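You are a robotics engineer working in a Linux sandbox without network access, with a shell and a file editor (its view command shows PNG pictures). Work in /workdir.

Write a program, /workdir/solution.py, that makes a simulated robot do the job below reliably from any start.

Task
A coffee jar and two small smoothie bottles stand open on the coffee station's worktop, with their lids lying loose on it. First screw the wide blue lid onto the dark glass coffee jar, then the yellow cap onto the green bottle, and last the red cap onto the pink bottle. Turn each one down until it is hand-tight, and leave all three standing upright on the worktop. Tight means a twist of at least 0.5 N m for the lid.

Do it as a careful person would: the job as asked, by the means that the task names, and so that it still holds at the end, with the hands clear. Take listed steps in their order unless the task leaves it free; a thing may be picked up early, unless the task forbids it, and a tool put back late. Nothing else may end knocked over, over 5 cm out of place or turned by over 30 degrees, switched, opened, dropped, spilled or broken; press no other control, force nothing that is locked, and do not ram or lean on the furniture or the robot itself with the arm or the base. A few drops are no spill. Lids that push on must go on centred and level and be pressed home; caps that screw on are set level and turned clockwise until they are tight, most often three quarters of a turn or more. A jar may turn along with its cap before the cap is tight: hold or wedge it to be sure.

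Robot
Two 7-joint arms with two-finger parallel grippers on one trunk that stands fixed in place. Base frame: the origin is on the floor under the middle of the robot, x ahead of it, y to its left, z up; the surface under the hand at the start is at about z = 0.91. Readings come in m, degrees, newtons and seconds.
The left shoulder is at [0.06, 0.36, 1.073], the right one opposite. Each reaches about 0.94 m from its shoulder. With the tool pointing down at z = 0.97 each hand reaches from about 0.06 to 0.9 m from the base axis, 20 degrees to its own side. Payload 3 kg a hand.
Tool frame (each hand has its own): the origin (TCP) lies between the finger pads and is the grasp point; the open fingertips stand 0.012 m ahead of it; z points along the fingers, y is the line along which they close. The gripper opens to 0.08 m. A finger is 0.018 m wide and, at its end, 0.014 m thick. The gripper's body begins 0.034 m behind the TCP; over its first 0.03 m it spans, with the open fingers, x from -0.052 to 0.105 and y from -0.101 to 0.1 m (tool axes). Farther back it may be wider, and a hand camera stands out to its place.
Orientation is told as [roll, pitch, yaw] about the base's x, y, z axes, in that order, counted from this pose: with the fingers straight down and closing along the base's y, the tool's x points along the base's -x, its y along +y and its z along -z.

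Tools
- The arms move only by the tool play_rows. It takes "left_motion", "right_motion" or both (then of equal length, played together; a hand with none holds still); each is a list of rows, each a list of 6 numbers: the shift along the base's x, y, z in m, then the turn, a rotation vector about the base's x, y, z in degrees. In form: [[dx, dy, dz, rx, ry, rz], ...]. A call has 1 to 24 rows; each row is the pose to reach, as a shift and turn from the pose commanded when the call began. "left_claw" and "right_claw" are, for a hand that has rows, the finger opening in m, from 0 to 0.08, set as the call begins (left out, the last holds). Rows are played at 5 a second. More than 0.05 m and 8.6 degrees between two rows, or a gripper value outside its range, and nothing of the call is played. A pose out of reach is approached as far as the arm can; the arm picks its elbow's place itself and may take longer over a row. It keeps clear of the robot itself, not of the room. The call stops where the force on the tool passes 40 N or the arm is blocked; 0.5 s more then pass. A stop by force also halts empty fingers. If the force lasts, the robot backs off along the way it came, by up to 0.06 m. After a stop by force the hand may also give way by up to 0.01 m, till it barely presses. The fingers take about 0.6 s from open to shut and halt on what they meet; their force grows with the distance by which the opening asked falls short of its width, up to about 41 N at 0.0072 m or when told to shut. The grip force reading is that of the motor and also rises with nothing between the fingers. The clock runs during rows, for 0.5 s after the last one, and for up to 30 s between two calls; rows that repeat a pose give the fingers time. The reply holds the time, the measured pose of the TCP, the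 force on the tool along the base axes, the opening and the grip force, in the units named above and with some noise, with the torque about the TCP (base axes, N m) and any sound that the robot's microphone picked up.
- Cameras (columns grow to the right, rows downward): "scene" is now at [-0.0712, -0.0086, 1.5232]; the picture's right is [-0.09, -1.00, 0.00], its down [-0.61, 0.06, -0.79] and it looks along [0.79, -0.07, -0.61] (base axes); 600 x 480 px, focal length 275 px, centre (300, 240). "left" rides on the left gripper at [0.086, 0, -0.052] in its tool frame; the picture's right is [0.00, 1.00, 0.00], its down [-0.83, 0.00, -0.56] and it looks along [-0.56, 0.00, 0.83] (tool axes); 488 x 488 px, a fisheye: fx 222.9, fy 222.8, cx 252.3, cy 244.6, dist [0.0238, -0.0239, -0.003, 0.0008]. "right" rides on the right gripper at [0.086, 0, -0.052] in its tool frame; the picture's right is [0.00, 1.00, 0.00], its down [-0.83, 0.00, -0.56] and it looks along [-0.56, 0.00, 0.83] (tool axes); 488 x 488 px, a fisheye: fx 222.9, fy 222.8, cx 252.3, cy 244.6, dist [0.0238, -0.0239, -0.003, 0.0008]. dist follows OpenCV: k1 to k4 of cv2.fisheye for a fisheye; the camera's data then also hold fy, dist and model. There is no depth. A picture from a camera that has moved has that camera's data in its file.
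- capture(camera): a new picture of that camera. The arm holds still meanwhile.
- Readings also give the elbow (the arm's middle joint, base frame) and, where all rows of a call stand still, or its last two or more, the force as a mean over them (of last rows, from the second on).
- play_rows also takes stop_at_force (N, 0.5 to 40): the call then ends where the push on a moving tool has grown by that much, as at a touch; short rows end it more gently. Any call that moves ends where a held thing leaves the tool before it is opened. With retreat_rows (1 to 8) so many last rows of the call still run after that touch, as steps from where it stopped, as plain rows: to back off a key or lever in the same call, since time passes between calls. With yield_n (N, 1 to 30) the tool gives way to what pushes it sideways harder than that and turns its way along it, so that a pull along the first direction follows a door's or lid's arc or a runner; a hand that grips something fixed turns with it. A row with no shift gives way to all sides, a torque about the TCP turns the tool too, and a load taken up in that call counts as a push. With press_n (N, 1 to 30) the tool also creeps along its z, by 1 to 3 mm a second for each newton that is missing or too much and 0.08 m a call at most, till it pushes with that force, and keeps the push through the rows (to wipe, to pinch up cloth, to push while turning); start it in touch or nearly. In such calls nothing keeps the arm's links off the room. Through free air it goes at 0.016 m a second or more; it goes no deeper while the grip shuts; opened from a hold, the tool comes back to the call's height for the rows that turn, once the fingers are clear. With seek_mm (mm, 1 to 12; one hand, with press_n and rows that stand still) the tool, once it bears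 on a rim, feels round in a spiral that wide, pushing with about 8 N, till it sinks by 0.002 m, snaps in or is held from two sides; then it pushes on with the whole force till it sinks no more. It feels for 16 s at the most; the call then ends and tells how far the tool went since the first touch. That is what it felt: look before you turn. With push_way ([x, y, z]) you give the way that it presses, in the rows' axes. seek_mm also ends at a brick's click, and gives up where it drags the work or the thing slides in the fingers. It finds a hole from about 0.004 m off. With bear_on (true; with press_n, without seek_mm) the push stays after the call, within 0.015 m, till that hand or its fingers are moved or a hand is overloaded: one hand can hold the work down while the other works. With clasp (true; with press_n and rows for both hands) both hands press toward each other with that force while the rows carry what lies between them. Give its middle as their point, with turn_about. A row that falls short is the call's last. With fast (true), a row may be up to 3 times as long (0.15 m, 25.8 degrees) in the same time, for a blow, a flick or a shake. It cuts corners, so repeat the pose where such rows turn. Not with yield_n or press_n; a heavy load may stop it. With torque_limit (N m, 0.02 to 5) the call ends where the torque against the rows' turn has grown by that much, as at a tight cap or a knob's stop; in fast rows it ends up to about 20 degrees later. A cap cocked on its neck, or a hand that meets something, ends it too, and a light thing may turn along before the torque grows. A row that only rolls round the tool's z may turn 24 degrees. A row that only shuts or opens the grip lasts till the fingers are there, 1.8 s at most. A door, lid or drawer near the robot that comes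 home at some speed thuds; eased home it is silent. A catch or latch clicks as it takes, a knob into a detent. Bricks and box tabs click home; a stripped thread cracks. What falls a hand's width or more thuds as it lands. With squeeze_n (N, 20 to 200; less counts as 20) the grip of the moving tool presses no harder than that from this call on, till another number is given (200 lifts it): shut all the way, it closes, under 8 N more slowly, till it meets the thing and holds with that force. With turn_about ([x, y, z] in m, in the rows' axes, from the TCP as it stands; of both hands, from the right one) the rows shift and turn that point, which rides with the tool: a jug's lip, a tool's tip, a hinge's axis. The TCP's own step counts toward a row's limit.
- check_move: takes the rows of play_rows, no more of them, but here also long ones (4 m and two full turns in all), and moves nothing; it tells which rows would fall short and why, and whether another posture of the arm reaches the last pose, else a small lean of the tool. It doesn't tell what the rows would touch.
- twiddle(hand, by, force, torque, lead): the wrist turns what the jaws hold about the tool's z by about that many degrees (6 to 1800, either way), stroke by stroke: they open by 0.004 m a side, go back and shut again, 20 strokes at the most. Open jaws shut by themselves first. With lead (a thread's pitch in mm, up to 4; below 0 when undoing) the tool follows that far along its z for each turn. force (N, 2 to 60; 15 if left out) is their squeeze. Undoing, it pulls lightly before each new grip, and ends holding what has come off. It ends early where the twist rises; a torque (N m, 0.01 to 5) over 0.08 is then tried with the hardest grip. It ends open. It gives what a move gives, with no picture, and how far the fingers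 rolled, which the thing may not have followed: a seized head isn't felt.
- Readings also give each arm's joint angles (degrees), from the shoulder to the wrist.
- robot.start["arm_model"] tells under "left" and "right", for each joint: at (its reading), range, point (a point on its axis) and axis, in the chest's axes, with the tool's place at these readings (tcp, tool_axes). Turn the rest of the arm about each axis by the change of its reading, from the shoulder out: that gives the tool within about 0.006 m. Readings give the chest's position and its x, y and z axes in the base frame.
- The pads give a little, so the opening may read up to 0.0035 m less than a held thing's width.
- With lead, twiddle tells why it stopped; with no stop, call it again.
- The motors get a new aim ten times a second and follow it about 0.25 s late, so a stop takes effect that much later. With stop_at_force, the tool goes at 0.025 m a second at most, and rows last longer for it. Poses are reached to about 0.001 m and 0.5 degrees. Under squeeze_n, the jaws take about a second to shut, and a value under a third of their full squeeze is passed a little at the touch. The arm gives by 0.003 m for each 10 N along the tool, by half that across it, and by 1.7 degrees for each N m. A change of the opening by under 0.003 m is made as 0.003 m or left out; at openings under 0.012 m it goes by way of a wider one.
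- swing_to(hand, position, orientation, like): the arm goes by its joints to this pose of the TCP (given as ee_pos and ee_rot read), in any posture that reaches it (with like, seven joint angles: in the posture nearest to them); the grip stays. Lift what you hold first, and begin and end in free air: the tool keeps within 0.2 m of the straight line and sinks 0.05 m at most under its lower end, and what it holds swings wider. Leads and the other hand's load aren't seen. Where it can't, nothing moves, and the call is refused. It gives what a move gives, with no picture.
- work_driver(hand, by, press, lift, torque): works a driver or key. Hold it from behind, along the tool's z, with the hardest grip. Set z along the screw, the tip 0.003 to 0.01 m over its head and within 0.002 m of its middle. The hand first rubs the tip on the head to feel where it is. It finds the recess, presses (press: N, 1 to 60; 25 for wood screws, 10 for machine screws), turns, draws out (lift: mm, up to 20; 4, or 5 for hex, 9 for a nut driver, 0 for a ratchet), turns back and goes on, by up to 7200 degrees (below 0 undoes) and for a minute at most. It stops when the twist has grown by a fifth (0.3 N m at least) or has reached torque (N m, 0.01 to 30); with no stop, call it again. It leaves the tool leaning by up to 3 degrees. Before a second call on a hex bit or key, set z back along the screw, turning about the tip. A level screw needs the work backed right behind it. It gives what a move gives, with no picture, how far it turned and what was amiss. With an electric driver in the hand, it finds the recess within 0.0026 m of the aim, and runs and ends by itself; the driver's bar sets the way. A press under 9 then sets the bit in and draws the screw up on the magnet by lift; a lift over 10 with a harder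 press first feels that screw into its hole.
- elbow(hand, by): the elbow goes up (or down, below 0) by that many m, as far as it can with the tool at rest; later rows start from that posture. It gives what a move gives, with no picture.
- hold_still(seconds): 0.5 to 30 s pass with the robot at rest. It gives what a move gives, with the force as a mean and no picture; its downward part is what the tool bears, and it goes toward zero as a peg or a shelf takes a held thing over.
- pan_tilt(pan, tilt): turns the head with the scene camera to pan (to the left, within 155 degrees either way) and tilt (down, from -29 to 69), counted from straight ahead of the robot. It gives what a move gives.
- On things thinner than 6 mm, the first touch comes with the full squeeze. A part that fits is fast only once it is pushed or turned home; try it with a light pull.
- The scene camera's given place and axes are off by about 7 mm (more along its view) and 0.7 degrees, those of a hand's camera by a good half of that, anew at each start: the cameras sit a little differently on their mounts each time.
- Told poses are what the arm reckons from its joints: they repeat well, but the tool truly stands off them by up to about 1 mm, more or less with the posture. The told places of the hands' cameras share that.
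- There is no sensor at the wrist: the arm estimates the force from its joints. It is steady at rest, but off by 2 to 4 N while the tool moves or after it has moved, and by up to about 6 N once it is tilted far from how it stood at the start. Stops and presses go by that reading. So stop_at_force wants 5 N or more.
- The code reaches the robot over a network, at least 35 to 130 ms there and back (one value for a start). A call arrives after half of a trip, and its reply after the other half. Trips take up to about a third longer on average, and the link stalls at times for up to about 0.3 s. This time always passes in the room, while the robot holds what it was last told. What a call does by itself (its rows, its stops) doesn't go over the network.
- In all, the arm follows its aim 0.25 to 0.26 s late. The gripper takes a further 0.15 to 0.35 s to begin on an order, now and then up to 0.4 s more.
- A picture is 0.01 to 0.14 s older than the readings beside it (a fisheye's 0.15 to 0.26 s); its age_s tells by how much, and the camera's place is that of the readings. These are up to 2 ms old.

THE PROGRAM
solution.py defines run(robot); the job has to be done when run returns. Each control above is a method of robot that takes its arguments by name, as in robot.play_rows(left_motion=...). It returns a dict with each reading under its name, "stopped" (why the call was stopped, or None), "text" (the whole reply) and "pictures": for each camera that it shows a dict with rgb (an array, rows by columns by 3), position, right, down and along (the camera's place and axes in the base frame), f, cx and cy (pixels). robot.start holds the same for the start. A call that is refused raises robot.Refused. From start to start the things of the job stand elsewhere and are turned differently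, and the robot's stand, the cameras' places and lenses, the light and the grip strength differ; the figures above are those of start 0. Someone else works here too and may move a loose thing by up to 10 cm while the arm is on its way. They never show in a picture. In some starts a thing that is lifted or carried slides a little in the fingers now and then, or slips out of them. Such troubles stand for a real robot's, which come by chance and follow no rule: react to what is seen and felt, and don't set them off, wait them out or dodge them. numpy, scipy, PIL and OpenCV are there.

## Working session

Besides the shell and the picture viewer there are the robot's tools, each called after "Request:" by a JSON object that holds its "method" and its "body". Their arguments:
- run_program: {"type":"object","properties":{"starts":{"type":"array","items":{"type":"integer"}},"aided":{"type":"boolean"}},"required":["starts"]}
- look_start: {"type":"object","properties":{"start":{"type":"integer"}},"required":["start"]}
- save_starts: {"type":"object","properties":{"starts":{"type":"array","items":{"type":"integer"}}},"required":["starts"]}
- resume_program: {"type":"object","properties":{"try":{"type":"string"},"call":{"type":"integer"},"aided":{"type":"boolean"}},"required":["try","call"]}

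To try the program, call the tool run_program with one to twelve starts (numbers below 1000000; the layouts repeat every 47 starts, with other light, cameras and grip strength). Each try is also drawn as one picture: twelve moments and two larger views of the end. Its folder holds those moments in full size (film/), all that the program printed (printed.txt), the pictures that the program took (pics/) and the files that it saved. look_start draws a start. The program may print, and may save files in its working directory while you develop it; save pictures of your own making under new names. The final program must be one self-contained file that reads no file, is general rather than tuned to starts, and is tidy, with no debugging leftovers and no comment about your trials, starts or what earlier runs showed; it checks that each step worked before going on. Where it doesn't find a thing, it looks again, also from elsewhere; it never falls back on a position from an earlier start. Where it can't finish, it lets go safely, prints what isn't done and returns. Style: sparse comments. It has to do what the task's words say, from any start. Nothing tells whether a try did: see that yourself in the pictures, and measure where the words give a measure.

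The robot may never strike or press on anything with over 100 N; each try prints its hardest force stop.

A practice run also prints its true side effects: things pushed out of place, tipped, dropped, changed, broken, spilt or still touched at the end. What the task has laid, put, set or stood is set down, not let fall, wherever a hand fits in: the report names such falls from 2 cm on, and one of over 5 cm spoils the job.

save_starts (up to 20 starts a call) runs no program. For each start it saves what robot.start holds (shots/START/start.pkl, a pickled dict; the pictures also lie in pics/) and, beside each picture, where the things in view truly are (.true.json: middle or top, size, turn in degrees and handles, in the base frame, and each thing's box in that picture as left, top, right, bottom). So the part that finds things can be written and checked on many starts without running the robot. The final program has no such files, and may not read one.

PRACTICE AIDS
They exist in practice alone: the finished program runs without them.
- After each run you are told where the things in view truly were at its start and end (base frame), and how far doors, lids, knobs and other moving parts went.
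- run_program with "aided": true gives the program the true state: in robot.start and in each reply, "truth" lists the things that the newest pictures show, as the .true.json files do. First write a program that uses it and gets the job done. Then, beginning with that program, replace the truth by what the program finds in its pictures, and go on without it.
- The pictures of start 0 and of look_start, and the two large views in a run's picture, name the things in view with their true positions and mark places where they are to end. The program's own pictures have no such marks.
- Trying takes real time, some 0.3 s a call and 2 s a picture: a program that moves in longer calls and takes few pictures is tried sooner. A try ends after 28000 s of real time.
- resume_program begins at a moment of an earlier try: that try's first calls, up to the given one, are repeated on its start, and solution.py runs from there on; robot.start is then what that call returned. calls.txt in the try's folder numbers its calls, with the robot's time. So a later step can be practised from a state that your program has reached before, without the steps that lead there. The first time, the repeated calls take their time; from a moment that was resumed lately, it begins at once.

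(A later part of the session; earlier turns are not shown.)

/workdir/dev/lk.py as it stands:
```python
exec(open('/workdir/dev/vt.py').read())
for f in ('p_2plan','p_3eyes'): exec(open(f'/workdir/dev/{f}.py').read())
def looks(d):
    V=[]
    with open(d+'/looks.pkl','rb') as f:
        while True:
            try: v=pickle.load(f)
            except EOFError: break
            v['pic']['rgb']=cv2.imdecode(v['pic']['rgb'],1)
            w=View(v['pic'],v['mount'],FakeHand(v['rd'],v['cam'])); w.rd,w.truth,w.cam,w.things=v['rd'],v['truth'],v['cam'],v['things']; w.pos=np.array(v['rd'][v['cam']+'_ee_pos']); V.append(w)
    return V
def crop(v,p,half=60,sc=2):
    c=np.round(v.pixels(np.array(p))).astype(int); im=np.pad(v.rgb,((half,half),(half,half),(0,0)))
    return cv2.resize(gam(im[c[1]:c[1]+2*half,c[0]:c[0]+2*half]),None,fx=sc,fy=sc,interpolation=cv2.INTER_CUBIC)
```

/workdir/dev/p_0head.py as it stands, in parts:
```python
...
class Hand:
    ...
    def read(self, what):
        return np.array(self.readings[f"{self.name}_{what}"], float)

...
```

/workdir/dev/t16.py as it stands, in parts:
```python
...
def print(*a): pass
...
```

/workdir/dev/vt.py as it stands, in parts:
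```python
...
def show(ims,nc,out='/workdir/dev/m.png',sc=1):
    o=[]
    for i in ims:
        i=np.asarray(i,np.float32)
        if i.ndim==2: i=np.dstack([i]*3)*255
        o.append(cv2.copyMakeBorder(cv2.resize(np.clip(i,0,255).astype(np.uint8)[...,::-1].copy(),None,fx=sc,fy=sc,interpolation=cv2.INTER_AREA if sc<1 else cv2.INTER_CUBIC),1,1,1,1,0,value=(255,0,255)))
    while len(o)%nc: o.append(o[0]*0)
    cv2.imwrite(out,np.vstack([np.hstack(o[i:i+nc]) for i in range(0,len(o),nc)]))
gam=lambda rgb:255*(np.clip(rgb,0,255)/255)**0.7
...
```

Request:
{"method": "run_program", "body": {"starts": [0,2,4,5,6,7,10,11,12,13,14,20], "aided": true}}

```text
start 0: the program ran to its end; ended at 1365 s after 964 calls; force stops 0; side effects: none; picture: runs/027_start0/film.png
truly, at the start (base frame, m): coffee jar middle [0.717, -0.237, 0.991], turned -89.0 degrees; smoothie bottle middle [0.553, 0.037, 0.984], turned 180.0 degrees; smoothie bottle middle [0.656, 0.107, 0.984], turned 156.0 degrees; lid middle [0.58, 0.1, 0.917], turned 90.0 degrees; pod coffee brewer lid middle [0.866, 0.245, 1.156], turned to -0.0 degrees (shut 0.0, open 100.0); lid middle [0.59, -0.22, 0.923], turned 90.0 degrees; slice of bread middle [0.625, 0.311, 0.923]; side plate middle [0.625, 0.31, 0.92], turned 90.0 degrees; sugar bowl lid middle [0.785, 0.025, 0.986], turned 90.0 degrees; kettle lid middle [0.937, -0.115, 1.125], turned to -0.0 degrees (shut 0.0, open 82.0); sugar bowl middle [0.785, 0.025, 0.942], turned 90.0 degrees; kettle switch middle [0.84, -0.167, 0.948], turned to 0.0 degrees (shut 0.0, open 14.0); lid middle [0.58, -0.09, 0.917], turned 90.0 degrees; pod coffee brewer brew button middle [0.966, 0.205, 1.147], slid to -0.0 (shut 0.0, open 0.003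); coffee pod middle [0.64, 0.43, 0.928], turned -90.0 degrees; kettle middle [0.936, -0.143, 1.024], turned -90.0 degrees
truly, at the end (base frame, m): coffee jar middle [0.714, -0.224, 0.991], turned -92.0 degrees; smoothie bottle middle [0.563, 0.03, 0.984], turned 177.0 degrees; smoothie bottle middle [0.653, 0.096, 0.984], turned 156.0 degrees; coffee pod middle [0.62, 0.49, 0.928], turned -90.0 degrees; coffee pod middle [0.64, 0.43, 0.928], turned -90.0 degrees; lid middle [0.714, -0.224, 1.063], turned -152.0 degrees; slice of bread middle [0.625, 0.311, 0.923]; side plate middle [0.625, 0.31, 0.92], turned 90.0 degrees
truly, parts that move: pod coffee brewer lid turns from 0 (shut) to 100 (open) degrees: -0 at the start, -0 to -0 on the way, -0 at the end; kettle lid turns from 0 (shut) to 82 (open) degrees: -0 at the start, -0 to -0 on the way, -0 at the end; kettle switch turns from 0 (shut) to 14 (open) degrees: 0 at the start, 0 to 0 on the way, 0 at the end; pod coffee brewer brew button slides from 0 (shut) to 3 (open) mm: -0 at the start, -0 to -0 on the way, -0 at the end; pod coffee brewer power button slides from 0 (shut) to 3 (open) mm: -0 at the start, -0 to -0 on the way, -0 at the end; toaster browning dial turns from 0 (shut) to 250 (open) degrees: 100 at the start, 100 to 100 on the way, 100 at the end; toaster lever slides from 0 (shut) to 76 (open) mm: -0 at the start, -0 to -0 on the way, -0 at the end; toaster cancel button slides from 0 (shut) to 2 (open) mm: -0 at the start, -0 to -0 on the way, -0 at the end
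Looking again: the left hand was stopped: stopped in row 5 (left hand): the held thing left the tool; the commanded pose is now the measured one
Looking again: the yellow cap lay upside down

start 2: the program ran to its end; ended at 434 s after 276 calls; force stops 0; side effects: none; picture: runs/027_start2/film.png
truly, at the start (base frame, m): coffee jar middle [0.815, -0.285, 0.991], turned 12.0 degrees; smoothie bottle middle [0.718, -0.205, 0.984], turned 11.0 degrees; smoothie bottle middle [0.771, 0.105, 0.984], turned -179.0 degrees; lid middle [0.63, 0.05, 0.917], turned 90.0 degrees; pod coffee brewer lid middle [0.916, 0.195, 1.156], turned to -0.0 degrees (shut 0.0, open 100.0); slice of bread middle [0.676, 0.26, 0.923]; side plate middle [0.675, 0.26, 0.92], turned 90.0 degrees; sugar bowl lid middle [0.835, -0.025, 0.986], turned 90.0 degrees; lid middle [0.64, -0.27, 0.923], turned 90.0 degrees; coffee pod middle [0.69, 0.38, 0.928], turned -90.0 degrees; lid middle [0.63, -0.14, 0.917], turned 90.0 degrees; sugar bowl middle [0.835, -0.025, 0.942], turned 90.0 degrees; pod coffee brewer brew button middle [1.016, 0.155, 1.147], slid to -0.0 (shut 0.0, open 0.003); coffee pod middle [0.67, 0.44, 0.928], turned -90.0 degrees; pod coffee brewer power button middle [1.016, 0.235, 1.147], slid to -0.0 (shut 0.0, open 0.003)
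truly, at the end (base frame, m): coffee jar middle [0.624, -0.063, 0.991], turned 14.0 degrees; smoothie bottle middle [0.751, -0.144, 0.984], turned 14.0 degrees; smoothie bottle middle [0.751, 0.044, 0.984], turned -179.0 degrees; sugar bowl lid middle [0.835, -0.025, 0.986], turned 90.0 degrees; sugar bowl middle [0.835, -0.025, 0.942], turned 90.0 degrees; lid middle [0.63, 0.05, 0.917], turned 90.0 degrees; slice of bread middle [0.676, 0.26, 0.923]; side plate middle [0.675, 0.26, 0.92], turned 90.0 degrees; lid middle [0.63, -0.14, 0.917], turned 90.0 degrees; pod coffee brewer middle [0.979, 0.138, 1.027], turned -90.0 degrees; brewer water tank middle [1.039, 0.068, 1.007], turned 90.0 degrees; kettle lid middle [0.987, -0.165, 1.125], turned to -0.0 degrees (shut 0.0, open 82.0); top coffee station drawer middle [0.813, 0.179, 0.787], slid to 0.0 (shut 0.0, open 0.475); kettle switch middle [0.889, -0.217, 0.948], turned to 0.0 degrees (shut 0.0, open 14.0); lid middle [0.631, -0.223, 0.923], turned 72.0 degrees; kettle middle [0.986, -0.193, 1.024], turned -90.0 degrees
truly, parts that move: pod coffee brewer lid turns from 0 (shut) to 100 (open) degrees: -0 at the start, -0 to -0 on the way, -0 at the end; pod coffee brewer brew button slides from 0 (shut) to 3 (open) mm: -0 at the start, -0 to -0 on the way, -0 at the end; pod coffee brewer power button slides from 0 (shut) to 3 (open) mm: -0 at the start, -0 to -0 on the way, -0 at the end; toaster browning dial turns from 0 (shut) to 250 (open) degrees: 100 at the start, 100 to 100 on the way, 100 at the end; toaster lever slides from 0 (shut) to 76 (open) mm: -0 at the start, -0 to -0 on the way, -0 at the end; toaster cancel button slides from 0 (shut) to 2 (open) mm: -0 at the start, -0 to -0 on the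 way, -0 at the end; kettle lid turns from 0 (shut) to 82 (open) degrees: -0 at the start, -0 to -0 on the way, -0 at the end; kettle switch turns from 0 (shut) to 14 (open) degrees: 0 at the start, 0 to 0 on the way, 0 at the end
Looking again: the right hand was stopped: stopped in row 11 (right hand): the held thing left the tool; the commanded pose is now the measured one
Looking again: the right hand was stopped: stopped in row 5 (right hand): the held thing left the tool; the commanded pose is now the measured one
Looking again: the left hand was stopped: the arm fell short
Looking again: the left hand was stopped: the arm fell short
Looking again: the left hand was stopped: the arm fell short
Looking again: the left hand was stopped: the arm fell short
Looking again: the left hand was stopped: the arm fell short
Looking again: the left hand was stopped: the arm fell short
Looking again: the left hand was stopped: the arm fell short
Looking again: the left hand was stopped: the arm fell short
The hands are not clear: the left hand was stopped: the arm fell short
Not done: the blue lid on the coffee jar, the yellow cap on the green bottle, the red cap on the pink bottle

start 4: the program ran to its end; ended at 1090 s after 800 calls; force stops 0; side effects: none; picture: runs/027_start4/film.png
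truly, at the start (base frame, m): coffee jar middle [0.749, -0.292, 0.991], turned -143.0 degrees; smoothie bottle middle [0.68, -0.047, 0.984], turned -118.0 degrees; smoothie bottle middle [0.799, 0.071, 0.984], turned 67.0 degrees; lid middle [0.64, -0.27, 0.923], turned 90.0 degrees; lid middle [0.63, -0.14, 0.917], turned 90.0 degrees; pod coffee brewer lid middle [0.916, 0.195, 1.156], turned to -0.0 degrees (shut 0.0, open 100.0); lid middle [0.63, 0.05, 0.917], turned 90.0 degrees; slice of bread middle [0.676, 0.261, 0.923]; side plate middle [0.675, 0.26, 0.92], turned 90.0 degrees
truly, at the end (base frame, m): coffee jar middle [0.748, -0.28, 0.991], turned -136.0 degrees; smoothie bottle middle [0.681, -0.032, 0.984], turned -135.0 degrees; smoothie bottle middle [0.79, 0.06, 0.984], turned 68.0 degrees; lid middle [0.748, -0.28, 1.063], turned -148.0 degrees; coffee pod middle [0.67, 0.44, 0.928], turned -90.0 degrees; coffee pod middle [0.69, 0.38, 0.928], turned -90.0 degrees; slice of bread middle [0.676, 0.261, 0.923]; side plate middle [0.675, 0.26, 0.92], turned 90.0 degrees
truly, parts that move: pod coffee brewer lid turns from 0 (shut) to 100 (open) degrees: -0 at the start, -0 to -0 on the way, -0 at the end; toaster browning dial turns from 0 (shut) to 250 (open) degrees: 100 at the start, 100 to 100 on the way, 100 at the end; toaster lever slides from 0 (shut) to 76 (open) mm: -0 at the start, -0 to -0 on the way, -0 at the end; pod coffee brewer power button slides from 0 (shut) to 3 (open) mm: -0 at the start, -0 to -0 on the way, -0 at the end; pod coffee brewer brew button slides from 0 (shut) to 3 (open) mm: -0 at the start, -0 to -0 on the way, -0 at the end; toaster cancel button slides from 0 (shut) to 2 (open) mm: -0 at the start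, -0 to -0 on the way, -0 at the end; kettle lid turns from 0 (shut) to 82 (open) degrees: -0 at the start, -0 to -0 on the way, -0 at the end; kettle switch turns from 0 (shut) to 14 (open) degrees: 0 at the start, 0 to 0 on the way, 0 at the end

start 5: the program ran to its end; ended at 1024 s after 756 calls; force stops 0; side effects: none; picture: runs/027_start5/film.png
truly, at the start (base frame, m): coffee jar middle [0.686, -0.226, 0.991], turned 86.0 degrees; smoothie bottle middle [0.616, -0.037, 0.984], turned 125.0 degrees; smoothie bottle middle [0.698, 0.113, 0.984], turned 87.0 degrees; lid middle [0.59, -0.27, 0.923], turned 90.0 degrees; lid middle [0.58, -0.14, 0.917], turned 90.0 degrees; lid middle [0.58, 0.05, 0.917], turned 90.0 degrees; pod coffee brewer lid middle [0.866, 0.195, 1.156], turned to -0.0 degrees (shut 0.0, open 100.0); slice of bread middle [0.626, 0.261, 0.923]; side plate middle [0.625, 0.26, 0.92], turned 90.0 degrees
truly, at the end (base frame, m): coffee jar middle [0.694, -0.212, 0.991], turned 76.0 degrees; smoothie bottle middle [0.608, -0.024, 0.984], turned 127.0 degrees; smoothie bottle middle [0.692, 0.102, 0.984], turned 75.0 degrees; coffee pod middle [0.62, 0.44, 0.928], turned -90.0 degrees; coffee pod middle [0.64, 0.38, 0.928], turned -90.0 degrees; lid middle [0.694, -0.212, 1.063], turned -174.0 degrees; slice of bread middle [0.626, 0.261, 0.923]; side plate middle [0.625, 0.26, 0.92], turned 90.0 degrees
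truly, parts that move: pod coffee brewer lid turns from 0 (shut) to 100 (open) degrees: -0 at the start, -0 to -0 on the way, -0 at the end; toaster browning dial turns from 0 (shut) to 250 (open) degrees: 100 at the start, 100 to 100 on the way, 100 at the end; toaster lever slides from 0 (shut) to 76 (open) mm: -0 at the start, -0 to -0 on the way, -0 at the end; pod coffee brewer power button slides from 0 (shut) to 3 (open) mm: -0 at the start, -0 to -0 on the way, -0 at the end; pod coffee brewer brew button slides from 0 (shut) to 3 (open) mm: -0 at the start, -0 to -0 on the way, -0 at the end; toaster cancel button slides from 0 (shut) to 2 (open) mm: -0 at the start, -0 to -0 on the way, -0 at the end; kettle lid turns from 0 (shut) to 82 (open) degrees: -0 at the start, -0 to -0 on the way, -0 at the end; kettle switch turns from 0 (shut) to 14 (open) degrees: 0 at the start, 0 to 0 on the way, 0 at the end

start 6: the program ran to its end; ended at 1316 s after 978 calls; force stops 0; side effects: smoothie bottle tipped; smoothie bottle was pushed out of place; picture: runs/027_start6/film.png
truly, at the start (base frame, m): coffee jar middle [0.735, -0.074, 0.991], turned 76.0 degrees; smoothie bottle middle [0.67, 0.036, 0.984], turned -178.0 degrees; smoothie bottle middle [0.778, 0.188, 0.984], turned 58.0 degrees; lid middle [0.64, -0.17, 0.923], turned 90.0 degrees; lid middle [0.63, -0.04, 0.917], turned 90.0 degrees; pod coffee brewer lid middle [0.916, 0.295, 1.156], turned to -0.0 degrees (shut 0.0, open 100.0); slice of bread middle [0.676, 0.36, 0.923]; side plate middle [0.675, 0.36, 0.92], turned 90.0 degrees; kettle switch middle [0.889, -0.117, 0.948], turned to 0.0 degrees (shut 0.0, open 14.0); kettle lid middle [0.987, -0.065,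 1.125], turned to -0.0 degrees (shut 0.0, open 82.0); lid middle [0.63, 0.15, 0.917], turned 90.0 degrees; coffee pod middle [0.69, 0.48, 0.928], turned -90.0 degrees; sugar bowl lid middle [0.835, 0.075, 0.986], turned 90.0 degrees; coffee pod middle [0.67, 0.54, 0.928], turned -90.0 degrees; kettle middle [0.986, -0.093, 1.024], turned -90.0 degrees; sugar bowl middle [0.835, 0.075, 0.942], turned 90.0 degrees
truly, at the end (base frame, m): coffee jar middle [0.742, -0.067, 0.991], turned 73.0 degrees; smoothie bottle middle [0.623, 0.251, 0.984], turned -178.0 degrees; smoothie bottle middle [0.334, -0.002, 0.028], turned 119.0 degrees; lid middle [0.623, 0.251, 1.054], turned -180.0 degrees; coffee pod middle [0.67, 0.54, 0.928], turned -90.0 degrees; coffee pod middle [0.69, 0.48, 0.928], turned -90.0 degrees; slice of bread middle [0.675, 0.361, 0.923]; side plate middle [0.675, 0.361, 0.92], turned 91.0 degrees
truly, parts that move: pod coffee brewer lid turns from 0 (shut) to 100 (open) degrees: -0 at the start, -0 to -0 on the way, -0 at the end; kettle switch turns from 0 (shut) to 14 (open) degrees: 0 at the start, 0 to 0 on the way, 0 at the end; kettle lid turns from 0 (shut) to 82 (open) degrees: -0 at the start, -0 to -0 on the way, -0 at the end; toaster browning dial turns from 0 (shut) to 250 (open) degrees: 100 at the start, 100 to 100 on the way, 100 at the end; pod coffee brewer power button slides from 0 (shut) to 3 (open) mm: -0 at the start, -0 to -0 on the way, -0 at the end; pod coffee brewer brew button slides from 0 (shut) to 3 (open) mm: -0 at the start, -0 to -0 on the way, -0 at the end; toaster lever slides from 0 (shut) to 76 (open) mm: -0 at the start, -0 to -0 on the way, -0 at the end; toaster cancel button slides from 0 (shut)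 to 2 (open) mm: -0 at the start, -0 to -0 on the way, -0 at the end
Looking again: the pink bottle is not where it was
Looking again: the pink bottle is not in sight
Looking again: the pink bottle is not in sight
Looking again: the pink bottle is not in sight
Looking again: the pink bottle is not in sight
Looking again: the pink bottle is not in sight
Looking again: the pink bottle is not in sight
Looking again: the pink bottle is not in sight
Looking again: the pink bottle is not in sight
Looking again: the pink bottle is not in sight
Not done: the red cap on the pink bottle

start 7: the program ran to its end; ended at 1479 s after 1040 calls; force stops 0; side effects: none; picture: runs/027_start7/film.png
truly, at the start (base frame, m): coffee jar middle [0.792, -0.131, 0.991], turned -79.0 degrees; smoothie bottle middle [0.715, -0.034, 0.984], turned 156.0 degrees; smoothie bottle middle [0.737, 0.103, 0.984], turned 2.0 degrees; lid middle [0.64, -0.17, 0.923], turned 90.0 degrees; lid middle [0.63, 0.15, 0.917], turned 90.0 degrees; lid middle [0.63, -0.04, 0.917], turned 90.0 degrees; pod coffee brewer lid middle [0.915, 0.295, 1.156], turned to -0.0 degrees (shut 0.0, open 100.0); slice of bread middle [0.675, 0.361, 0.923]; side plate middle [0.675, 0.36, 0.92], turned 90.0 degrees; sugar bowl lid middle [0.835, 0.075, 0.986], turned 90.0 degrees; sugar bowl middle [0.835, 0.075, 0.942], turned 90.0 degrees
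truly, at the end (base frame, m): coffee jar middle [0.779, -0.137, 0.991], turned -75.0 degrees; smoothie bottle middle [0.716, -0.05, 0.984], turned 150.0 degrees; smoothie bottle middle [0.733, 0.09, 0.984], turned 6.0 degrees; coffee pod middle [0.67, 0.54, 0.928], turned -90.0 degrees; coffee pod middle [0.69, 0.48, 0.928], turned -90.0 degrees; slice of bread middle [0.675, 0.361, 0.923]; side plate middle [0.675, 0.36, 0.92], turned 90.0 degrees
truly, parts that move: pod coffee brewer lid turns from 0 (shut) to 100 (open) degrees: -0 at the start, -0 to -0 on the way, -0 at the end; toaster browning dial turns from 0 (shut) to 250 (open) degrees: 100 at the start, 100 to 100 on the way, 100 at the end; pod coffee brewer power button slides from 0 (shut) to 3 (open) mm: -0 at the start, -0 to -0 on the way, -0 at the end; pod coffee brewer brew button slides from 0 (shut) to 3 (open) mm: -0 at the start, -0 to -0 on the way, -0 at the end; toaster lever slides from 0 (shut) to 76 (open) mm: -0 at the start, -0 to -0 on the way, -0 at the end; toaster cancel button slides from 0 (shut) to 2 (open) mm: -0 at the start, -0 to -0 on the way, -0 at the end; kettle lid turns from 0 (shut) to 82 (open) degrees: -0 at the start, -0 to -0 on the way, -0 at the end; kettle switch turns from 0 (shut) to 14 (open) degrees: 0 at the start, 0 to 0 on the way, 0 at the end
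Looking again: the right hand was stopped: stopped in row 11 (right hand): the held thing left the tool; the commanded pose is now the measured one

start 10: the program ran to its end; ended at 1052 s after 798 calls; force stops 0; side effects: none; picture: runs/027_start10/film.png
truly, at the start (base frame, m): coffee jar middle [0.804, -0.107, 0.991], turned 94.0 degrees; smoothie bottle middle [0.785, 0.05, 0.984], turned -55.0 degrees; smoothie bottle middle [0.834, 0.162, 0.984], turned 16.0 degrees; lid middle [0.69, -0.22, 0.923], turned 90.0 degrees; pod coffee brewer lid middle [0.966, 0.245, 1.156], turned to -0.0 degrees (shut 0.0, open 100.0); slice of bread middle [0.725, 0.311, 0.923]; lid middle [0.68, 0.1, 0.917], turned 90.0 degrees; side plate middle [0.725, 0.31, 0.92], turned 90.0 degrees; lid middle [0.68, -0.09, 0.917], turned 90.0 degrees; coffee pod middle [0.74, 0.43, 0.928], turned -90.0 degrees; coffee pod middle [0.72, 0.49, 0.928], turned -90.0 degrees
truly, at the end (base frame, m): coffee jar middle [0.773, -0.12, 0.991], turned 92.0 degrees; smoothie bottle middle [0.776, 0.034, 0.984], turned -54.0 degrees; smoothie bottle middle [0.789, 0.185, 0.984], turned 15.0 degrees; coffee pod middle [0.72, 0.49, 0.928], turned -90.0 degrees; coffee pod middle [0.74, 0.43, 0.928], turned -90.0 degrees; slice of bread middle [0.725, 0.311, 0.923]
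truly, parts that move: pod coffee brewer lid turns from 0 (shut) to 100 (open) degrees: -0 at the start, -0 to -0 on the way, -0 at the end; toaster browning dial turns from 0 (shut) to 250 (open) degrees: 100 at the start, 100 to 100 on the way, 100 at the end; pod coffee brewer power button slides from 0 (shut) to 3 (open) mm: -0 at the start, -0 to -0 on the way, -0 at the end; toaster lever slides from 0 (shut) to 76 (open) mm: -0 at the start, -0 to -0 on the way, -0 at the end; toaster cancel button slides from 0 (shut) to 2 (open) mm: -0 at the start, -0 to -0 on the way, -0 at the end; pod coffee brewer brew button slides from 0 (shut) to 3 (open) mm: -0 at the start, -0 to -0 on the way, -0 at the end; kettle lid turns from 0 (shut) to 82 (open) degrees: -0 at the start, -0 to -0 on the way, -0 at the end; kettle switch turns from 0 (shut) to 14 (open) degrees: 0 at the start, 0 to 0 on the way, 0 at the end

start 11: the program ran to its end; ended at 1140 s after 846 calls; force stops 0; side effects: none; picture: runs/027_start11/film.png
truly, at the start (base frame, m): coffee jar middle [0.809, -0.131, 0.991], turned 168.0 degrees; smoothie bottle middle [0.631, 0.034, 0.984], turned 157.0 degrees; smoothie bottle middle [0.761, 0.212, 0.984], turned 156.0 degrees; lid middle [0.64, -0.17, 0.923], turned 90.0 degrees; lid middle [0.63, -0.04, 0.917], turned 90.0 degrees; lid middle [0.63, 0.15, 0.917], turned 90.0 degrees; kettle switch middle [0.889, -0.117, 0.948], turned to 0.0 degrees (shut 0.0, open 14.0); kettle lid middle [0.987, -0.065, 1.125], turned to -0.0 degrees (shut 0.0, open 82.0)
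truly, at the end (base frame, m): coffee jar middle [0.779, -0.133, 0.991], turned 167.0 degrees; smoothie bottle middle [0.629, 0.046, 0.984], turned 156.0 degrees; smoothie bottle middle [0.758, 0.197, 0.984], turned 157.0 degrees; coffee pod middle [0.67, 0.54, 0.928], turned -90.0 degrees; coffee pod middle [0.69, 0.48, 0.928], turned -90.0 degrees; slice of bread middle [0.672, 0.375, 0.923]; side plate middle [0.672, 0.374, 0.92], turned 96.0 degrees; lid middle [0.758, 0.197, 1.054], turned -53.0 degrees
truly, parts that move: kettle switch turns from 0 (shut) to 14 (open) degrees: 0 at the start, 0 to 0 on the way, 0 at the end; kettle lid turns from 0 (shut) to 82 (open) degrees: -0 at the start, -0 to -0 on the way, -0 at the end; pod coffee brewer lid turns from 0 (shut) to 100 (open) degrees: -0 at the start, -0 to -0 on the way, -0 at the end; toaster browning dial turns from 0 (shut) to 250 (open) degrees: 100 at the start, 100 to 100 on the way, 100 at the end; pod coffee brewer power button slides from 0 (shut) to 3 (open) mm: -0 at the start, -0 to -0 on the way, -0 at the end; pod coffee brewer brew button slides from 0 (shut) to 3 (open) mm: -0 at the start, -0 to -0 on the way, -0 at the end; toaster lever slides from 0 (shut) to 76 (open) mm: -0 at the start, -0 to -0 on the way, -0 at the end; toaster cancel button slides from 0 (shut) to 2 (open) mm: -0 at the start, -0 to -0 on the way, -0 at the end

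start 12: the program ran to its end; ended at 1069 s after 837 calls; force stops 0; side effects: none; picture: runs/027_start12/film.png
truly, at the start (base frame, m): coffee jar middle [0.765, -0.123, 0.991], turned 104.0 degrees; smoothie bottle middle [0.648, 0.075, 0.984], turned -110.0 degrees; smoothie bottle middle [0.723, 0.202, 0.984], turned -27.0 degrees; lid middle [0.64, -0.17, 0.923], turned 90.0 degrees; lid middle [0.63, -0.04, 0.917], turned 90.0 degrees; lid middle [0.63, 0.15, 0.917], turned 90.0 degrees; slice of bread middle [0.676, 0.36, 0.923]; side plate middle [0.675, 0.36, 0.92], turned 90.0 degrees; pod coffee brewer lid middle [0.916, 0.295, 1.156], turned to -0.0 degrees (shut 0.0, open 100.0)
truly, at the end (base frame, m): coffee jar middle [0.774, -0.124, 0.991], turned 102.0 degrees; smoothie bottle middle [0.644, 0.066, 0.984], turned -108.0 degrees; smoothie bottle middle [0.723, 0.189, 0.984], turned -27.0 degrees; coffee pod middle [0.67, 0.54, 0.928], turned -90.0 degrees; coffee pod middle [0.69, 0.48, 0.928], turned -90.0 degrees; slice of bread middle [0.676, 0.36, 0.923]; side plate middle [0.675, 0.36, 0.92], turned 90.0 degrees; lid middle [0.723, 0.189, 1.054], turned -176.0 degrees
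truly, parts that move: pod coffee brewer lid turns from 0 (shut) to 100 (open) degrees: -0 at the start, -0 to -0 on the way, -0 at the end; toaster browning dial turns from 0 (shut) to 250 (open) degrees: 100 at the start, 100 to 100 on the way, 100 at the end; pod coffee brewer power button slides from 0 (shut) to 3 (open) mm: -0 at the start, -0 to -0 on the way, -0 at the end; pod coffee brewer brew button slides from 0 (shut) to 3 (open) mm: -0 at the start, -0 to -0 on the way, -0 at the end; toaster lever slides from 0 (shut) to 76 (open) mm: -0 at the start, -0 to -0 on the way, -0 at the end; toaster cancel button slides from 0 (shut) to 2 (open) mm: -0 at the start, -0 to -0 on the way, -0 at the end; kettle lid turns from 0 (shut) to 82 (open) degrees: -0 at the start, -0 to -0 on the way, -0 at the end; kettle switch turns from 0 (shut) to 14 (open) degrees: 0 at the start, 0 to 0 on the way, 0 at the end

start 13: the program ran to its end; ended at 1317 s after 994 calls; force stops 0; side effects: smoothie bottle tipped; smoothie bottle was pushed out of place; picture: runs/027_start13/film.png
truly, at the start (base frame, m): coffee jar middle [0.741, -0.086, 0.991], turned 162.0 degrees; smoothie bottle middle [0.669, 0.02, 0.984], turned -20.0 degrees; smoothie bottle middle [0.71, 0.159, 0.984], turned -36.0 degrees; lid middle [0.64, -0.22, 0.923], turned 90.0 degrees; lid middle [0.63, -0.09, 0.917], turned 90.0 degrees; lid middle [0.63, 0.1, 0.917], turned 90.0 degrees; slice of bread middle [0.675, 0.311, 0.923]; side plate middle [0.675, 0.31, 0.92], turned 90.0 degrees; kettle lid middle [0.987, -0.115, 1.125], turned to -0.0 degrees (shut 0.0, open 82.0); kettle switch middle [0.89, -0.167, 0.948], turned to 0.0 degrees (shut 0.0, open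 14.0); pod coffee brewer lid middle [0.916, 0.245, 1.156], turned to -0.0 degrees (shut 0.0, open 100.0); sugar bowl lid middle [0.835, 0.025, 0.986], turned 90.0 degrees; coffee pod middle [0.69, 0.43, 0.928], turned -90.0 degrees
truly, at the end (base frame, m): coffee jar middle [0.783, -0.152, 0.991], turned 161.0 degrees; smoothie bottle middle [0.724, -0.26, 0.984], turned -37.0 degrees; smoothie bottle middle [0.137, 0.793, 0.028], turned -75.0 degrees; lid middle [0.724, -0.26, 1.054], turned 101.0 degrees; coffee pod middle [0.67, 0.49, 0.928], turned -90.0 degrees; coffee pod middle [0.69, 0.43, 0.928], turned -90.0 degrees; slice of bread middle [0.675, 0.311, 0.923]; side plate middle [0.675, 0.31, 0.92], turned 90.0 degrees
truly, parts that move: kettle lid turns from 0 (shut) to 82 (open) degrees: -0 at the start, -0 to -0 on the way, -0 at the end; kettle switch turns from 0 (shut) to 14 (open) degrees: 0 at the start, 0 to 0 on the way, 0 at the end; pod coffee brewer lid turns from 0 (shut) to 100 (open) degrees: -0 at the start, -0 to -0 on the way, -0 at the end; toaster browning dial turns from 0 (shut) to 250 (open) degrees: 100 at the start, 100 to 100 on the way, 100 at the end; pod coffee brewer power button slides from 0 (shut) to 3 (open) mm: -0 at the start, -0 to -0 on the way, -0 at the end; toaster lever slides from 0 (shut) to 76 (open) mm: -0 at the start, -0 to -0 on the way, -0 at the end; pod coffee brewer brew button slides from 0 (shut) to 3 (open) mm: -0 at the start, -0 to -0 on the way, -0 at the end; toaster cancel button slides from 0 (shut) to 2 (open) mm: -0 at the start, -0 to -0 on the way, -0 at the end
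Looking again: the green bottle is not where it was
Looking again: the pink bottle is not where it was
Looking again: the pink bottle is not in sight
Looking again: the pink bottle is not in sight
Looking again: the pink bottle is not in sight
Looking again: the pink bottle is not in sight
Looking again: the pink bottle is not in sight
Looking again: the pink bottle is not in sight
Looking again: the pink bottle is not in sight
Looking again: the pink bottle is not in sight
Not done: the red cap on the pink bottle

start 14: the program ran to its end; ended at 879 s after 648 calls; force stops 0; side effects: smoothie bottle tipped; coffee jar tipped; smoothie bottle was pushed out of place; coffee jar was pushed out of place; picture: runs/027_start14/film.png
truly, at the start (base frame, m): coffee jar middle [0.808, -0.305, 0.991], turned 38.0 degrees; smoothie bottle middle [0.712, -0.022, 0.984], turned -11.0 degrees; smoothie bottle middle [0.841, 0.077, 0.984], turned -41.0 degrees; lid middle [0.69, -0.27, 0.923], turned 90.0 degrees; lid middle [0.68, -0.14, 0.917], turned 90.0 degrees; lid middle [0.68, 0.05, 0.917], turned 90.0 degrees
truly, at the end (base frame, m): coffee jar middle [0.708, 0.03, 0.954], turned -8.0 degrees; smoothie bottle middle [0.876, 0.259, 0.938], turned 180.0 degrees; smoothie bottle middle [0.842, 0.078, 0.984], turned -43.0 degrees; coffee pod middle [0.72, 0.44, 0.928], turned -90.0 degrees; coffee pod middle [0.74, 0.38, 0.928], turned -90.0 degrees
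truly, parts that move: pod coffee brewer lid turns from 0 (shut) to 100 (open) degrees: -0 at the start, -0 to -0 on the way, -0 at the end; toaster browning dial turns from 0 (shut) to 250 (open) degrees: 100 at the start, 100 to 100 on the way, 100 at the end; toaster lever slides from 0 (shut) to 76 (open) mm: -0 at the start, -0 to -0 on the way, -0 at the end; toaster cancel button slides from 0 (shut) to 2 (open) mm: -0 at the start, -0 to -0 on the way, -0 at the end; pod coffee brewer power button slides from 0 (shut) to 3 (open) mm: -0 at the start, -0 to -0 on the way, -0 at the end; pod coffee brewer brew button slides from 0 (shut) to 3 (open) mm: -0 at the start, -0 to -0 on the way, -0 at the end; kettle lid turns from 0 (shut) to 82 (open) degrees: -0 at the start, -0 to -0 on the way, -0 at the end; kettle switch turns from 0 (shut) to 14 (open) degrees: 0 at the start, 0 to 0 on the way, 0 at the end
Looking again: the green bottle is not where it was
Looking again: the green bottle is not in sight
Looking again: the green bottle is not in sight
Looking again: the green bottle is not in sight
Looking again: the green bottle is not in sight
Looking again: the green bottle is not in sight
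Looking again: the green bottle is not in sight
Looking again: the green bottle is not in sight
Looking again: the green bottle is not in sight
Looking again: the green bottle is not in sight
Not done: the yellow cap on the green bottle, the red cap on the pink bottle

start 20: the program ran to its end; ended at 999 s after 720 calls; force stops 0; side effects: none; picture: runs/027_start20/film.png
truly, at the start (base frame, m): coffee jar middle [0.86, -0.185, 0.991], turned 122.0 degrees; smoothie bottle middle [0.719, 0.017, 0.984], turned -138.0 degrees; smoothie bottle middle [0.842, 0.175, 0.984], turned -51.0 degrees; lid middle [0.69, -0.22, 0.923], turned 90.0 degrees; lid middle [0.68, -0.09, 0.917], turned 90.0 degrees; lid middle [0.68, 0.1, 0.917], turned 90.0 degrees; slice of bread middle [0.725, 0.311, 0.923]; side plate middle [0.725, 0.31, 0.92], turned 90.0 degrees
truly, at the end (base frame, m): coffee jar middle [0.797, -0.212, 0.991], turned 121.0 degrees; smoothie bottle middle [0.711, 0.008, 0.984], turned -137.0 degrees; smoothie bottle middle [0.833, 0.185, 0.984], turned -45.0 degrees; coffee pod middle [0.72, 0.49, 0.928], turned -90.0 degrees; coffee pod middle [0.74, 0.43, 0.928], turned -90.0 degrees; slice of bread middle [0.725, 0.311, 0.923]
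truly, parts that move: pod coffee brewer lid turns from 0 (shut) to 100 (open) degrees: -0 at the start, -0 to -0 on the way, -0 at the end; toaster browning dial turns from 0 (shut) to 250 (open) degrees: 100 at the start, 100 to 100 on the way, 100 at the end; toaster lever slides from 0 (shut) to 76 (open) mm: -0 at the start, -0 to -0 on the way, -0 at the end; toaster cancel button slides from 0 (shut) to 2 (open) mm: -0 at the start, -0 to -0 on the way, -0 at the end; pod coffee brewer power button slides from 0 (shut) to 3 (open) mm: -0 at the start, -0 to -0 on the way, -0 at the end; pod coffee brewer brew button slides from 0 (shut) to 3 (open) mm: -0 at the start, -0 to -0 on the way, -0 at the end; kettle lid turns from 0 (shut) to 82 (open) degrees: -0 at the start, -0 to -0 on the way, -0 at the end; kettle switch turns from 0 (shut) to 14 (open) degrees: 0 at the start, 0 to 0 on the way, 0 at the end
```

```bash
cd /workdir
cat > dev/tail.sh <<'E'
#!/bin/bash
# usage: tail.sh dir pattern n_before n_after
grep -v "^[0-9]*:" runs/$1/log.txt | sed 's/^[-0-9. ]* \([0-9]* [lr] ... carried\)/\1/' | grep -m${5:-1} -B$3 -A$4 "$2" | cut -c1-190
E
chmod +x dev/tail.sh; for s in 6 13 14; do echo "== $s"; dev/tail.sh 027_start$s "Looking again" 11 0; done; echo == 13b;  dev/tail.sh 027_start13 "pink bottle is not where" 11 0
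```

```text
== 6
 794 l red took p[628.6 151.5 923.8] F[-0.6 -0.6 0.3] w39.6/21 l[-0.6 -0.5 -5.8] y89 t0
     eyes 39 pin [620.1 -20.8] sight [-1.6 0.3] 0.53 0.0 0.0 
 800 l red over p[619.9 -21.2 1119.1] F[-0.5 0.2 -0.1] w39.6/20 s[0.1 0.2 -135.1] y59 t0 l[-0.9 0.2 -6.1] y29 t1
 807 l pin hop [0.5 4] -0.3 p[620.6 -16.8 1071.5] F[-1.2 0.4 1.2] w39.6/21 
 814 l pin hop [-1.1 0.1] -8.7 p[619 -20.7 1063.1] F[-1.7 -0.2 1] w39.6/20 
 816 l pin laid p[620.2 -20.9 1063.3] F[-1.3 -0.1 1] w67.8/0 s[-2.2 -0.1 -79.3] y58 t0 l[-2.2 -0.1 -6.3] y30 t0
     eyes 40 pin [620.1 -20.8] sight [1.1 -0.7] 0.65 0.01 0.0 
 843 r pin holds p[618.1 -21.4 971.6] F[-2.5 0 0.2] w53.4/33 s[-0.1 0.4 12.4] y58 t0 l[-0.1 0.4 85.4] y30 t0
 924 l red tight 282 p[619.8 -20.4 1056.2] F[-1.2 -0.2 0.8] w67.5/0 s[-4.8 -0.6 -72.2] y55 t0 l[-4.8 -0.6 -2.2] y120 t0
     eyes 41 pin [620.1 -20.8] sight [-13.1 26.3] 0.79 0.1 0.0 
     eyes 42 pin [620.1 -20.8] sight [-32 26.2] 0.83 0.0 0.0 
Looking again: the pink bottle is not where it was
== 13
 494 l gre hop [0.3 -0.1] -0.3 p[623.6 31.9 1071.5] F[1.3 -0.1 1] w39.7/22 
 497 l gre hop [-0.8 -0.2] -0.2 p[622.5 31.8 1071.6] F[1.6 -0.9 1] w39.7/23 
 503 l gre hop [0.1 0.9] -0.3 p[623.4 32.9 1071.5] F[1.5 -2 2.1] w39.7/23 
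 508 l gre hop [1.9 -0] 0.1 p[625.2 32 1071.9] F[1.2 -0.9 0.4] w39.7/23 
 515 l gre hop [0.4 -1] -8.7 p[623.7 31 1063.1] F[0.5 -1.7 2.2] w39.7/22 
 516 l gre laid p[623.7 31 1063.1] F[0.6 -1.5 2.1] w67.7/0 s[-0.7 0 -79.1] y-19 t0 l[-0.7 0 -6.1] y29 t0
     eyes 30 gre [623.3 32] sight [2.3 -0.7] 0.33 0.02 0.0 
 542 r gre holds p[621.5 32 971.9] F[1.1 -1.6 1.4] w52.6/38 s[1.5 0 12.1] y-19 t0 l[1.5 0 85.1] y30 t0
 614 l yel tight 279 p[623.9 32.1 1057.1] F[1.4 0.3 1.6] w67.4/0 s[-1.9 -0.1 -73.1] y-19 t0 l[-1.9 -1.1 -3.1] y120 t0
     eyes 31 gre [623.3 32] sight [1.1 -12.7] 0.33 0.01 0.0 
     eyes 32 gre [623.3 32] sight [1.1 -12.7] 0.36 0.01 0.0 
Looking again: the green bottle is not where it was
== 14
     eyes 20 cof [676 -64.7] sight [-2 -1.1] 0.43 0.0 0.0 
 313 l cof holds p[668.1 -64.5 972.1] F[2.4 3.1 0.2] w72.6/45 c[8.9 -0.5 18.9] y38 t0 l[8.9 -0.5 93.9] y120 t0
 394 r blu tight 279 p[676 -63.9 1067.7] F[1 2.4 -0.2] w79.8/0 c[1 -0.1 -76.7] y39 t0 l[1 -0.1 -4.7] y-149 t0
     eyes 21 cof [676 -64.7] sight [-5.3 -0.4] 0.44 0.0 0.0 
   plan green bottle 287 ('coffee jar', array([0.796, -0.296]))
     eyes 22 cof [676 -64.7] sight [-0.8 0] 0.66 0.02 0.0 
 434 r cof took p[674.4 -64.8 1068.4] F[0.7 1.7 -1.1] w65.0/45 c[2.6 -0.2 -77.4] y39 t0 l[2.6 -0.2 -4.4] y-149 t0
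474 r cof carried p[796.2 -295.8 1068.1] F[1.2 3.2 -2.7] w79.8/0 c[2.8 -7.2 -76.1] y36 t1 l[1.8 -8.2 -4.1] y-152 t1
   plan green bottle 114 None
     eyes 23 gre [772 156] sight [-34.4 8] 0.06 0.29 0.0 
     eyes 24 gre [772 156] sight [-21.4 -14.3] 0.04 0.79 0.0 
Looking again: the green bottle is not where it was
== 13b
 852 l pin hop [0.2 4.6] 0.2 p[674.3 -44.5 1071.7] F[2 -2 1.1] w40.2/22 
 858 l pin hop [0.5 -0.4] 0.1 p[674.6 -49.5 1071.6] F[1 -0.7 0.9] w40.2/22 
 863 l pin hop [-1.2 0.5] 0.2 p[672.9 -48.6 1071.7] F[2.2 0.2 1.4] w40.2/22 
 868 l pin hop [0.2 0.2] 0.1 p[674.3 -48.9 1071.6] F[1.6 -1 0.4] w40.2/22 
 875 l pin hop [-0.2 -1] -8.3 p[673.9 -50.1 1063.2] F[2.3 0.2 0.5] w40.2/22 
 877 l pin laid p[673.9 -50.1 1063.2] F[2 0.4 0.2] w67.0/0 s[0.1 0.1 -79.2] y-36 t0 l[0.1 0.1 -6.2] y90 t0
     eyes 53 pin [674.1 -49.1] sight [3.3 -0.7] 0.48 0.01 0.0 
 902 r pin holds p[671.8 -49.1 972.1] F[1.3 -1.4 0.7] w53.1/38 s[2.2 0.1 11.9] y-36 t0 l[2.2 0.1 84.9] y89 t0
 974 l red tight 273 p[672.6 -50.9 1057.7] F[0.1 -0.4 -0.2] w67.8/0 s[-2.6 1.9 -73.7] y-36 t0 l[-2.6 0.9 -3.7] y-175 t0
     eyes 54 pin [674.1 -49.1] sight [19.6 26.6] 0.58 0.01 0.0 
     eyes 55 pin [674.1 -49.1] sight [-38 36.4] 0.37 0.0 0.0 
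Looking again: the pink bottle is not where it was
```

```bash
cd /workdir; cat > /tmp/a.py <<'E'
exec(open('/workdir/dev/lk.py').read())
ims=[]
for d,idx in (('027_start6',(40,41,42)),('027_start13',(31,54,55))):
    V=looks('/workdir/runs/'+d)
    for i in idx:
        v=V[i]; ims.append(gam(v.rgb)); print(d,i,round(v.rd['t']),v.cam,v.pos,v.rd[v.cam+'_gripper_width'],[(t['name'][:3],np.round(t['centre'],3),t['tilt']) for t in v.truth if t['name'] in('smoothie bottle',)])
show(ims,3,sc=0.85)
E
python /tmp/a.py; for x in "6 922 945" "13 972 992" "13 612 632" "12 0 0"; do set -- $x; awk -v a=$2 -v b=$3 '{t=$2; if (t>a&&t<b) printf "%s:%s(%.1f) ", $1, substr($4,1,4), t-p; p=t}' runs/027_start$1/calls.txt; echo; done; ls runs/027_start6/film
```

```text
027_start6 40 826 right [ 0.5025 -0.0207  1.0905] 0.0801 [('smo', array([0.623, 0.251, 0.984]), 0), ('smo', array([ 0.618, -0.021,  0.984]), 0)]
027_start6 41 939 right [ 0.501  -0.0208  1.0898] 0.0798 [('smo', array([0.623, 0.251, 0.984]), 0), ('smo', array([ 0.496, -0.033,  1.102]), 0)]
027_start6 42 942 right [ 0.5019 -0.0207  1.1397] 0.0798 [('smo', array([0.623, 0.251, 0.984]), 0), ('smo', array([ 0.497, -0.033,  1.152]), 0)]
027_start13 31 629 right [0.5012 0.0314 1.0897] 0.08 [('smo', array([0.624, 0.019, 0.984]), 0), ('smo', array([0.71 , 0.159, 0.984]), 0)]
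027_start13 54 993 right [ 0.5032 -0.0488  1.0891] 0.0795 [('smo', array([ 0.724, -0.26 ,  0.984]), 0), ('smo', array([ 0.498, -0.061,  1.101]), 0)]
027_start13 55 995 right [ 0.5039 -0.049   1.1395] 0.0795 [('smo', array([ 0.724, -0.26 ,  0.984]), 0), ('smo', array([ 0.499, -0.062,  1.151]), 0)]
676:play(1.0) 677:play(1.7) 678:capt(0.1) 679:play(4.8) 680:play(1.8) 681:play(3.0) 682:play(2.9) 683:play(1.4) 684:hold(1.1) 685:capt(0.1) 686:play(1.5) 687:hold(1.0) 688:capt(0.1) 689:play(1.6) 
724:play(2.6) 725:capt(0.1) 726:play(2.9) 727:play(3.1) 728:play(1.8) 729:play(3.9) 730:play(4.0) 731:play(1.3) 
447:play(0.9) 448:play(1.7) 449:capt(0.1) 450:play(4.5) 451:play(1.8) 452:play(2.9) 453:play(3.0) 454:play(1.3) 455:hold(1.1) 456:capt(0.0) 457:play(1.6) 458:hold(1.0) 459:capt(0.1) 

00_0s.png
01_38s.png
02_104s.png
03_167s.png
04_234s.png
05_324s.png
06_454s.png
07_622s.png
08_814s.png
09_1001s.png
10_1173s.png
11_1316s.png
```

View /workdir/dev/m.png

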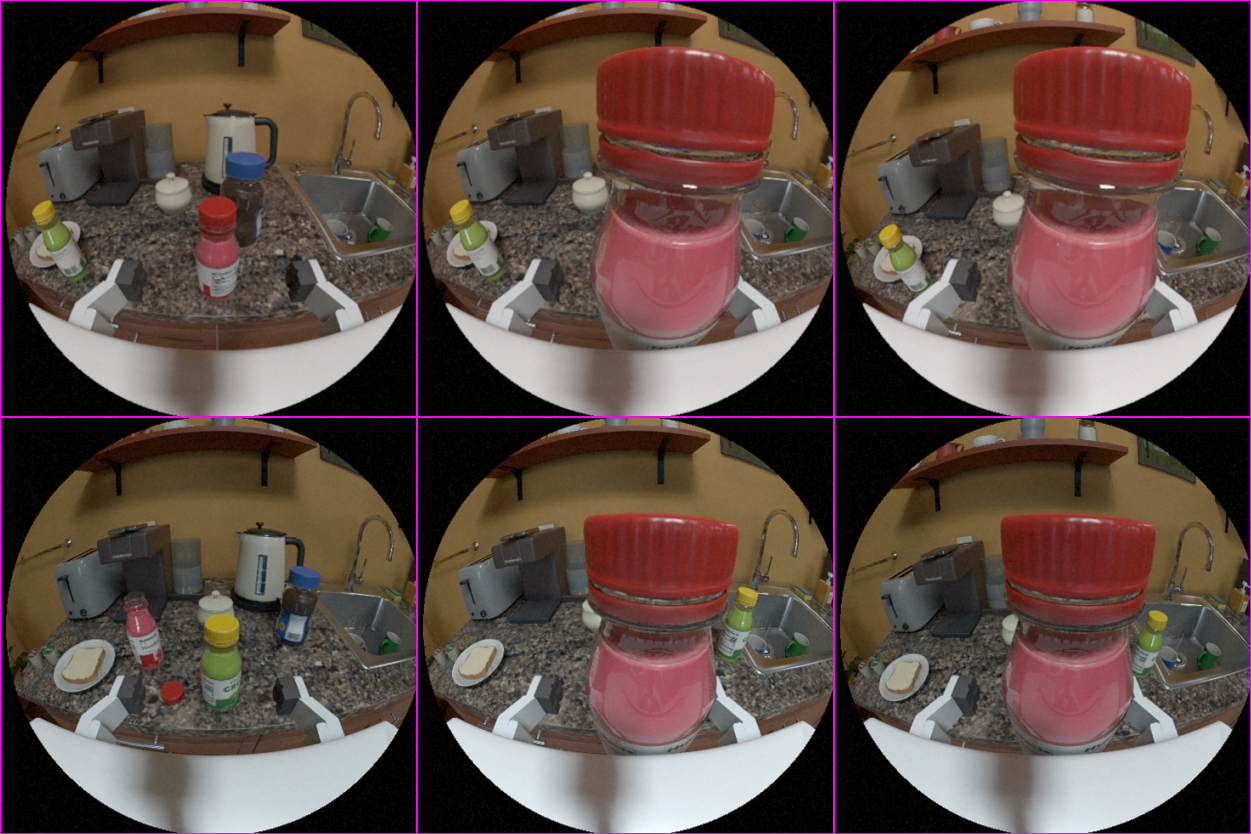

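```bash
cd /workdir; head -12 dev/x3.py; for d in runs/026_start9 runs/027_start{6,13,14,4,5}; do echo $d; grep -h "holds" $d/log.txt | awk '{print $2,$3,$11}' | tr '\n' ' '; echo; grep "stroke drop" $d/log.txt | awk '{n=0; for(i=1;i<=NF;i++) if($i~/:/) n=i; split($n,a,":"); if (a[2]>0.5) print "   ",$(n-3),$(n-2),$(n-1),$n,$(n+3),$(n+6)}'; done; grep -n "" runs/027_start14/calls.txt | awk '$2>466 && $2<500' | tr '\n' ' '
```

```text
def run(robot):
    rd = dict(robot.start)
    for k in ('left', 'right'): _print(k, rd[k + '_ee_pos'], rd[k + '_ee_rot'], rd[k + '_joint angles'], rd[k + '_gripper_width'], rd[k+'_elbow'])
    _print(np.array(rd['arm_model']['right']['range']).T)
    for t in robot.capture(camera='right')['truth'] + robot.capture(camera='scene')['truth']:
        if t['name'] == 'lid': _print({k: v for k, v in t.items() if k in ('centre', 'tilt', 'size', 'upside_down')})
runs/026_start9
l cof w74.3/28 r gre w52.4/28 l pin w52.4/28 
    258:0.44 261:0.64 264:0.73 267:0.82 blu 0.56
runs/027_start6
l cof w72.0/34 r gre w53.4/33 r pin w53.4/33 
    261:0.39 264:0.44 267:0.50 270:0.53 blu 0.47
runs/027_start13
l cof w72.0/38 r gre w52.6/38 r pin w53.1/38 
runs/027_start14
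l cof w72.6/45 
runs/027_start4
l cof w71.4/35 l gre w53.6/35 l pin w53.2/35 
    261:0.30 264:0.40 267:0.54 270:0.52 blu 0.59
runs/027_start5
l cof w73.9/34 r gre w53.5/33 l pin w53.5/34 
    381:0.59 384:0.22 387:0.38 390:0.82 blu 0.91
    270:0.61 273:0.64 276:0.72 279:0.84 yel 0.74
    279:0.66 282:0.73 285:0.80  902 r red stroke drop 0.87 p[618.6 -99.9 1057.6] F[-1.3 0.9 -0.9] w67.3/0  279:0.66 282:0.73 285:0.80 red 0.87
345:345 466.6 s play_rows 346:346 467.5 s play_rows 347:347 468.5 s play_rows 348:348 469.7 s play_rows 349:349 470.6 s play_rows 350:350 471.8 s play_rows 351:351 473.6 s play_rows 352:352 473.6 s capture 353:353 479.1 s play_rows 354:354 480.2 s hold_still 355:355 480.2 s capture 356:356 482.8 s play_rows 357:357 483.9 s hold_still 358:358 483.9 s capture 359:359 488.2 s play_rows 360:360 491.0 s play_rows 361:361 493.8 s play_rows 362:362 494.9 s hold_still 363:363 494.9 s capture 364:364 496.6 s play_rows 365:365 497.7 s hold_still 366:366 497.8 s capture awk: cmd. line:1: (FILENAME=- FNR=4) fatal: attempt to access field -1
awk: cmd. line:1: (FILENAME=- FNR=4) fatal: attempt to access field -2
awk: cmd. line:1: (FILENAME=- FNR=4) fatal: attempt to access field -2
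awk: cmd. line:1: (FILENAME=- FNR=4) fatal: attempt to access field -2
awk: cmd. line:1: (FILENAME=- FNR=4) fatal: attempt to access field -2
```

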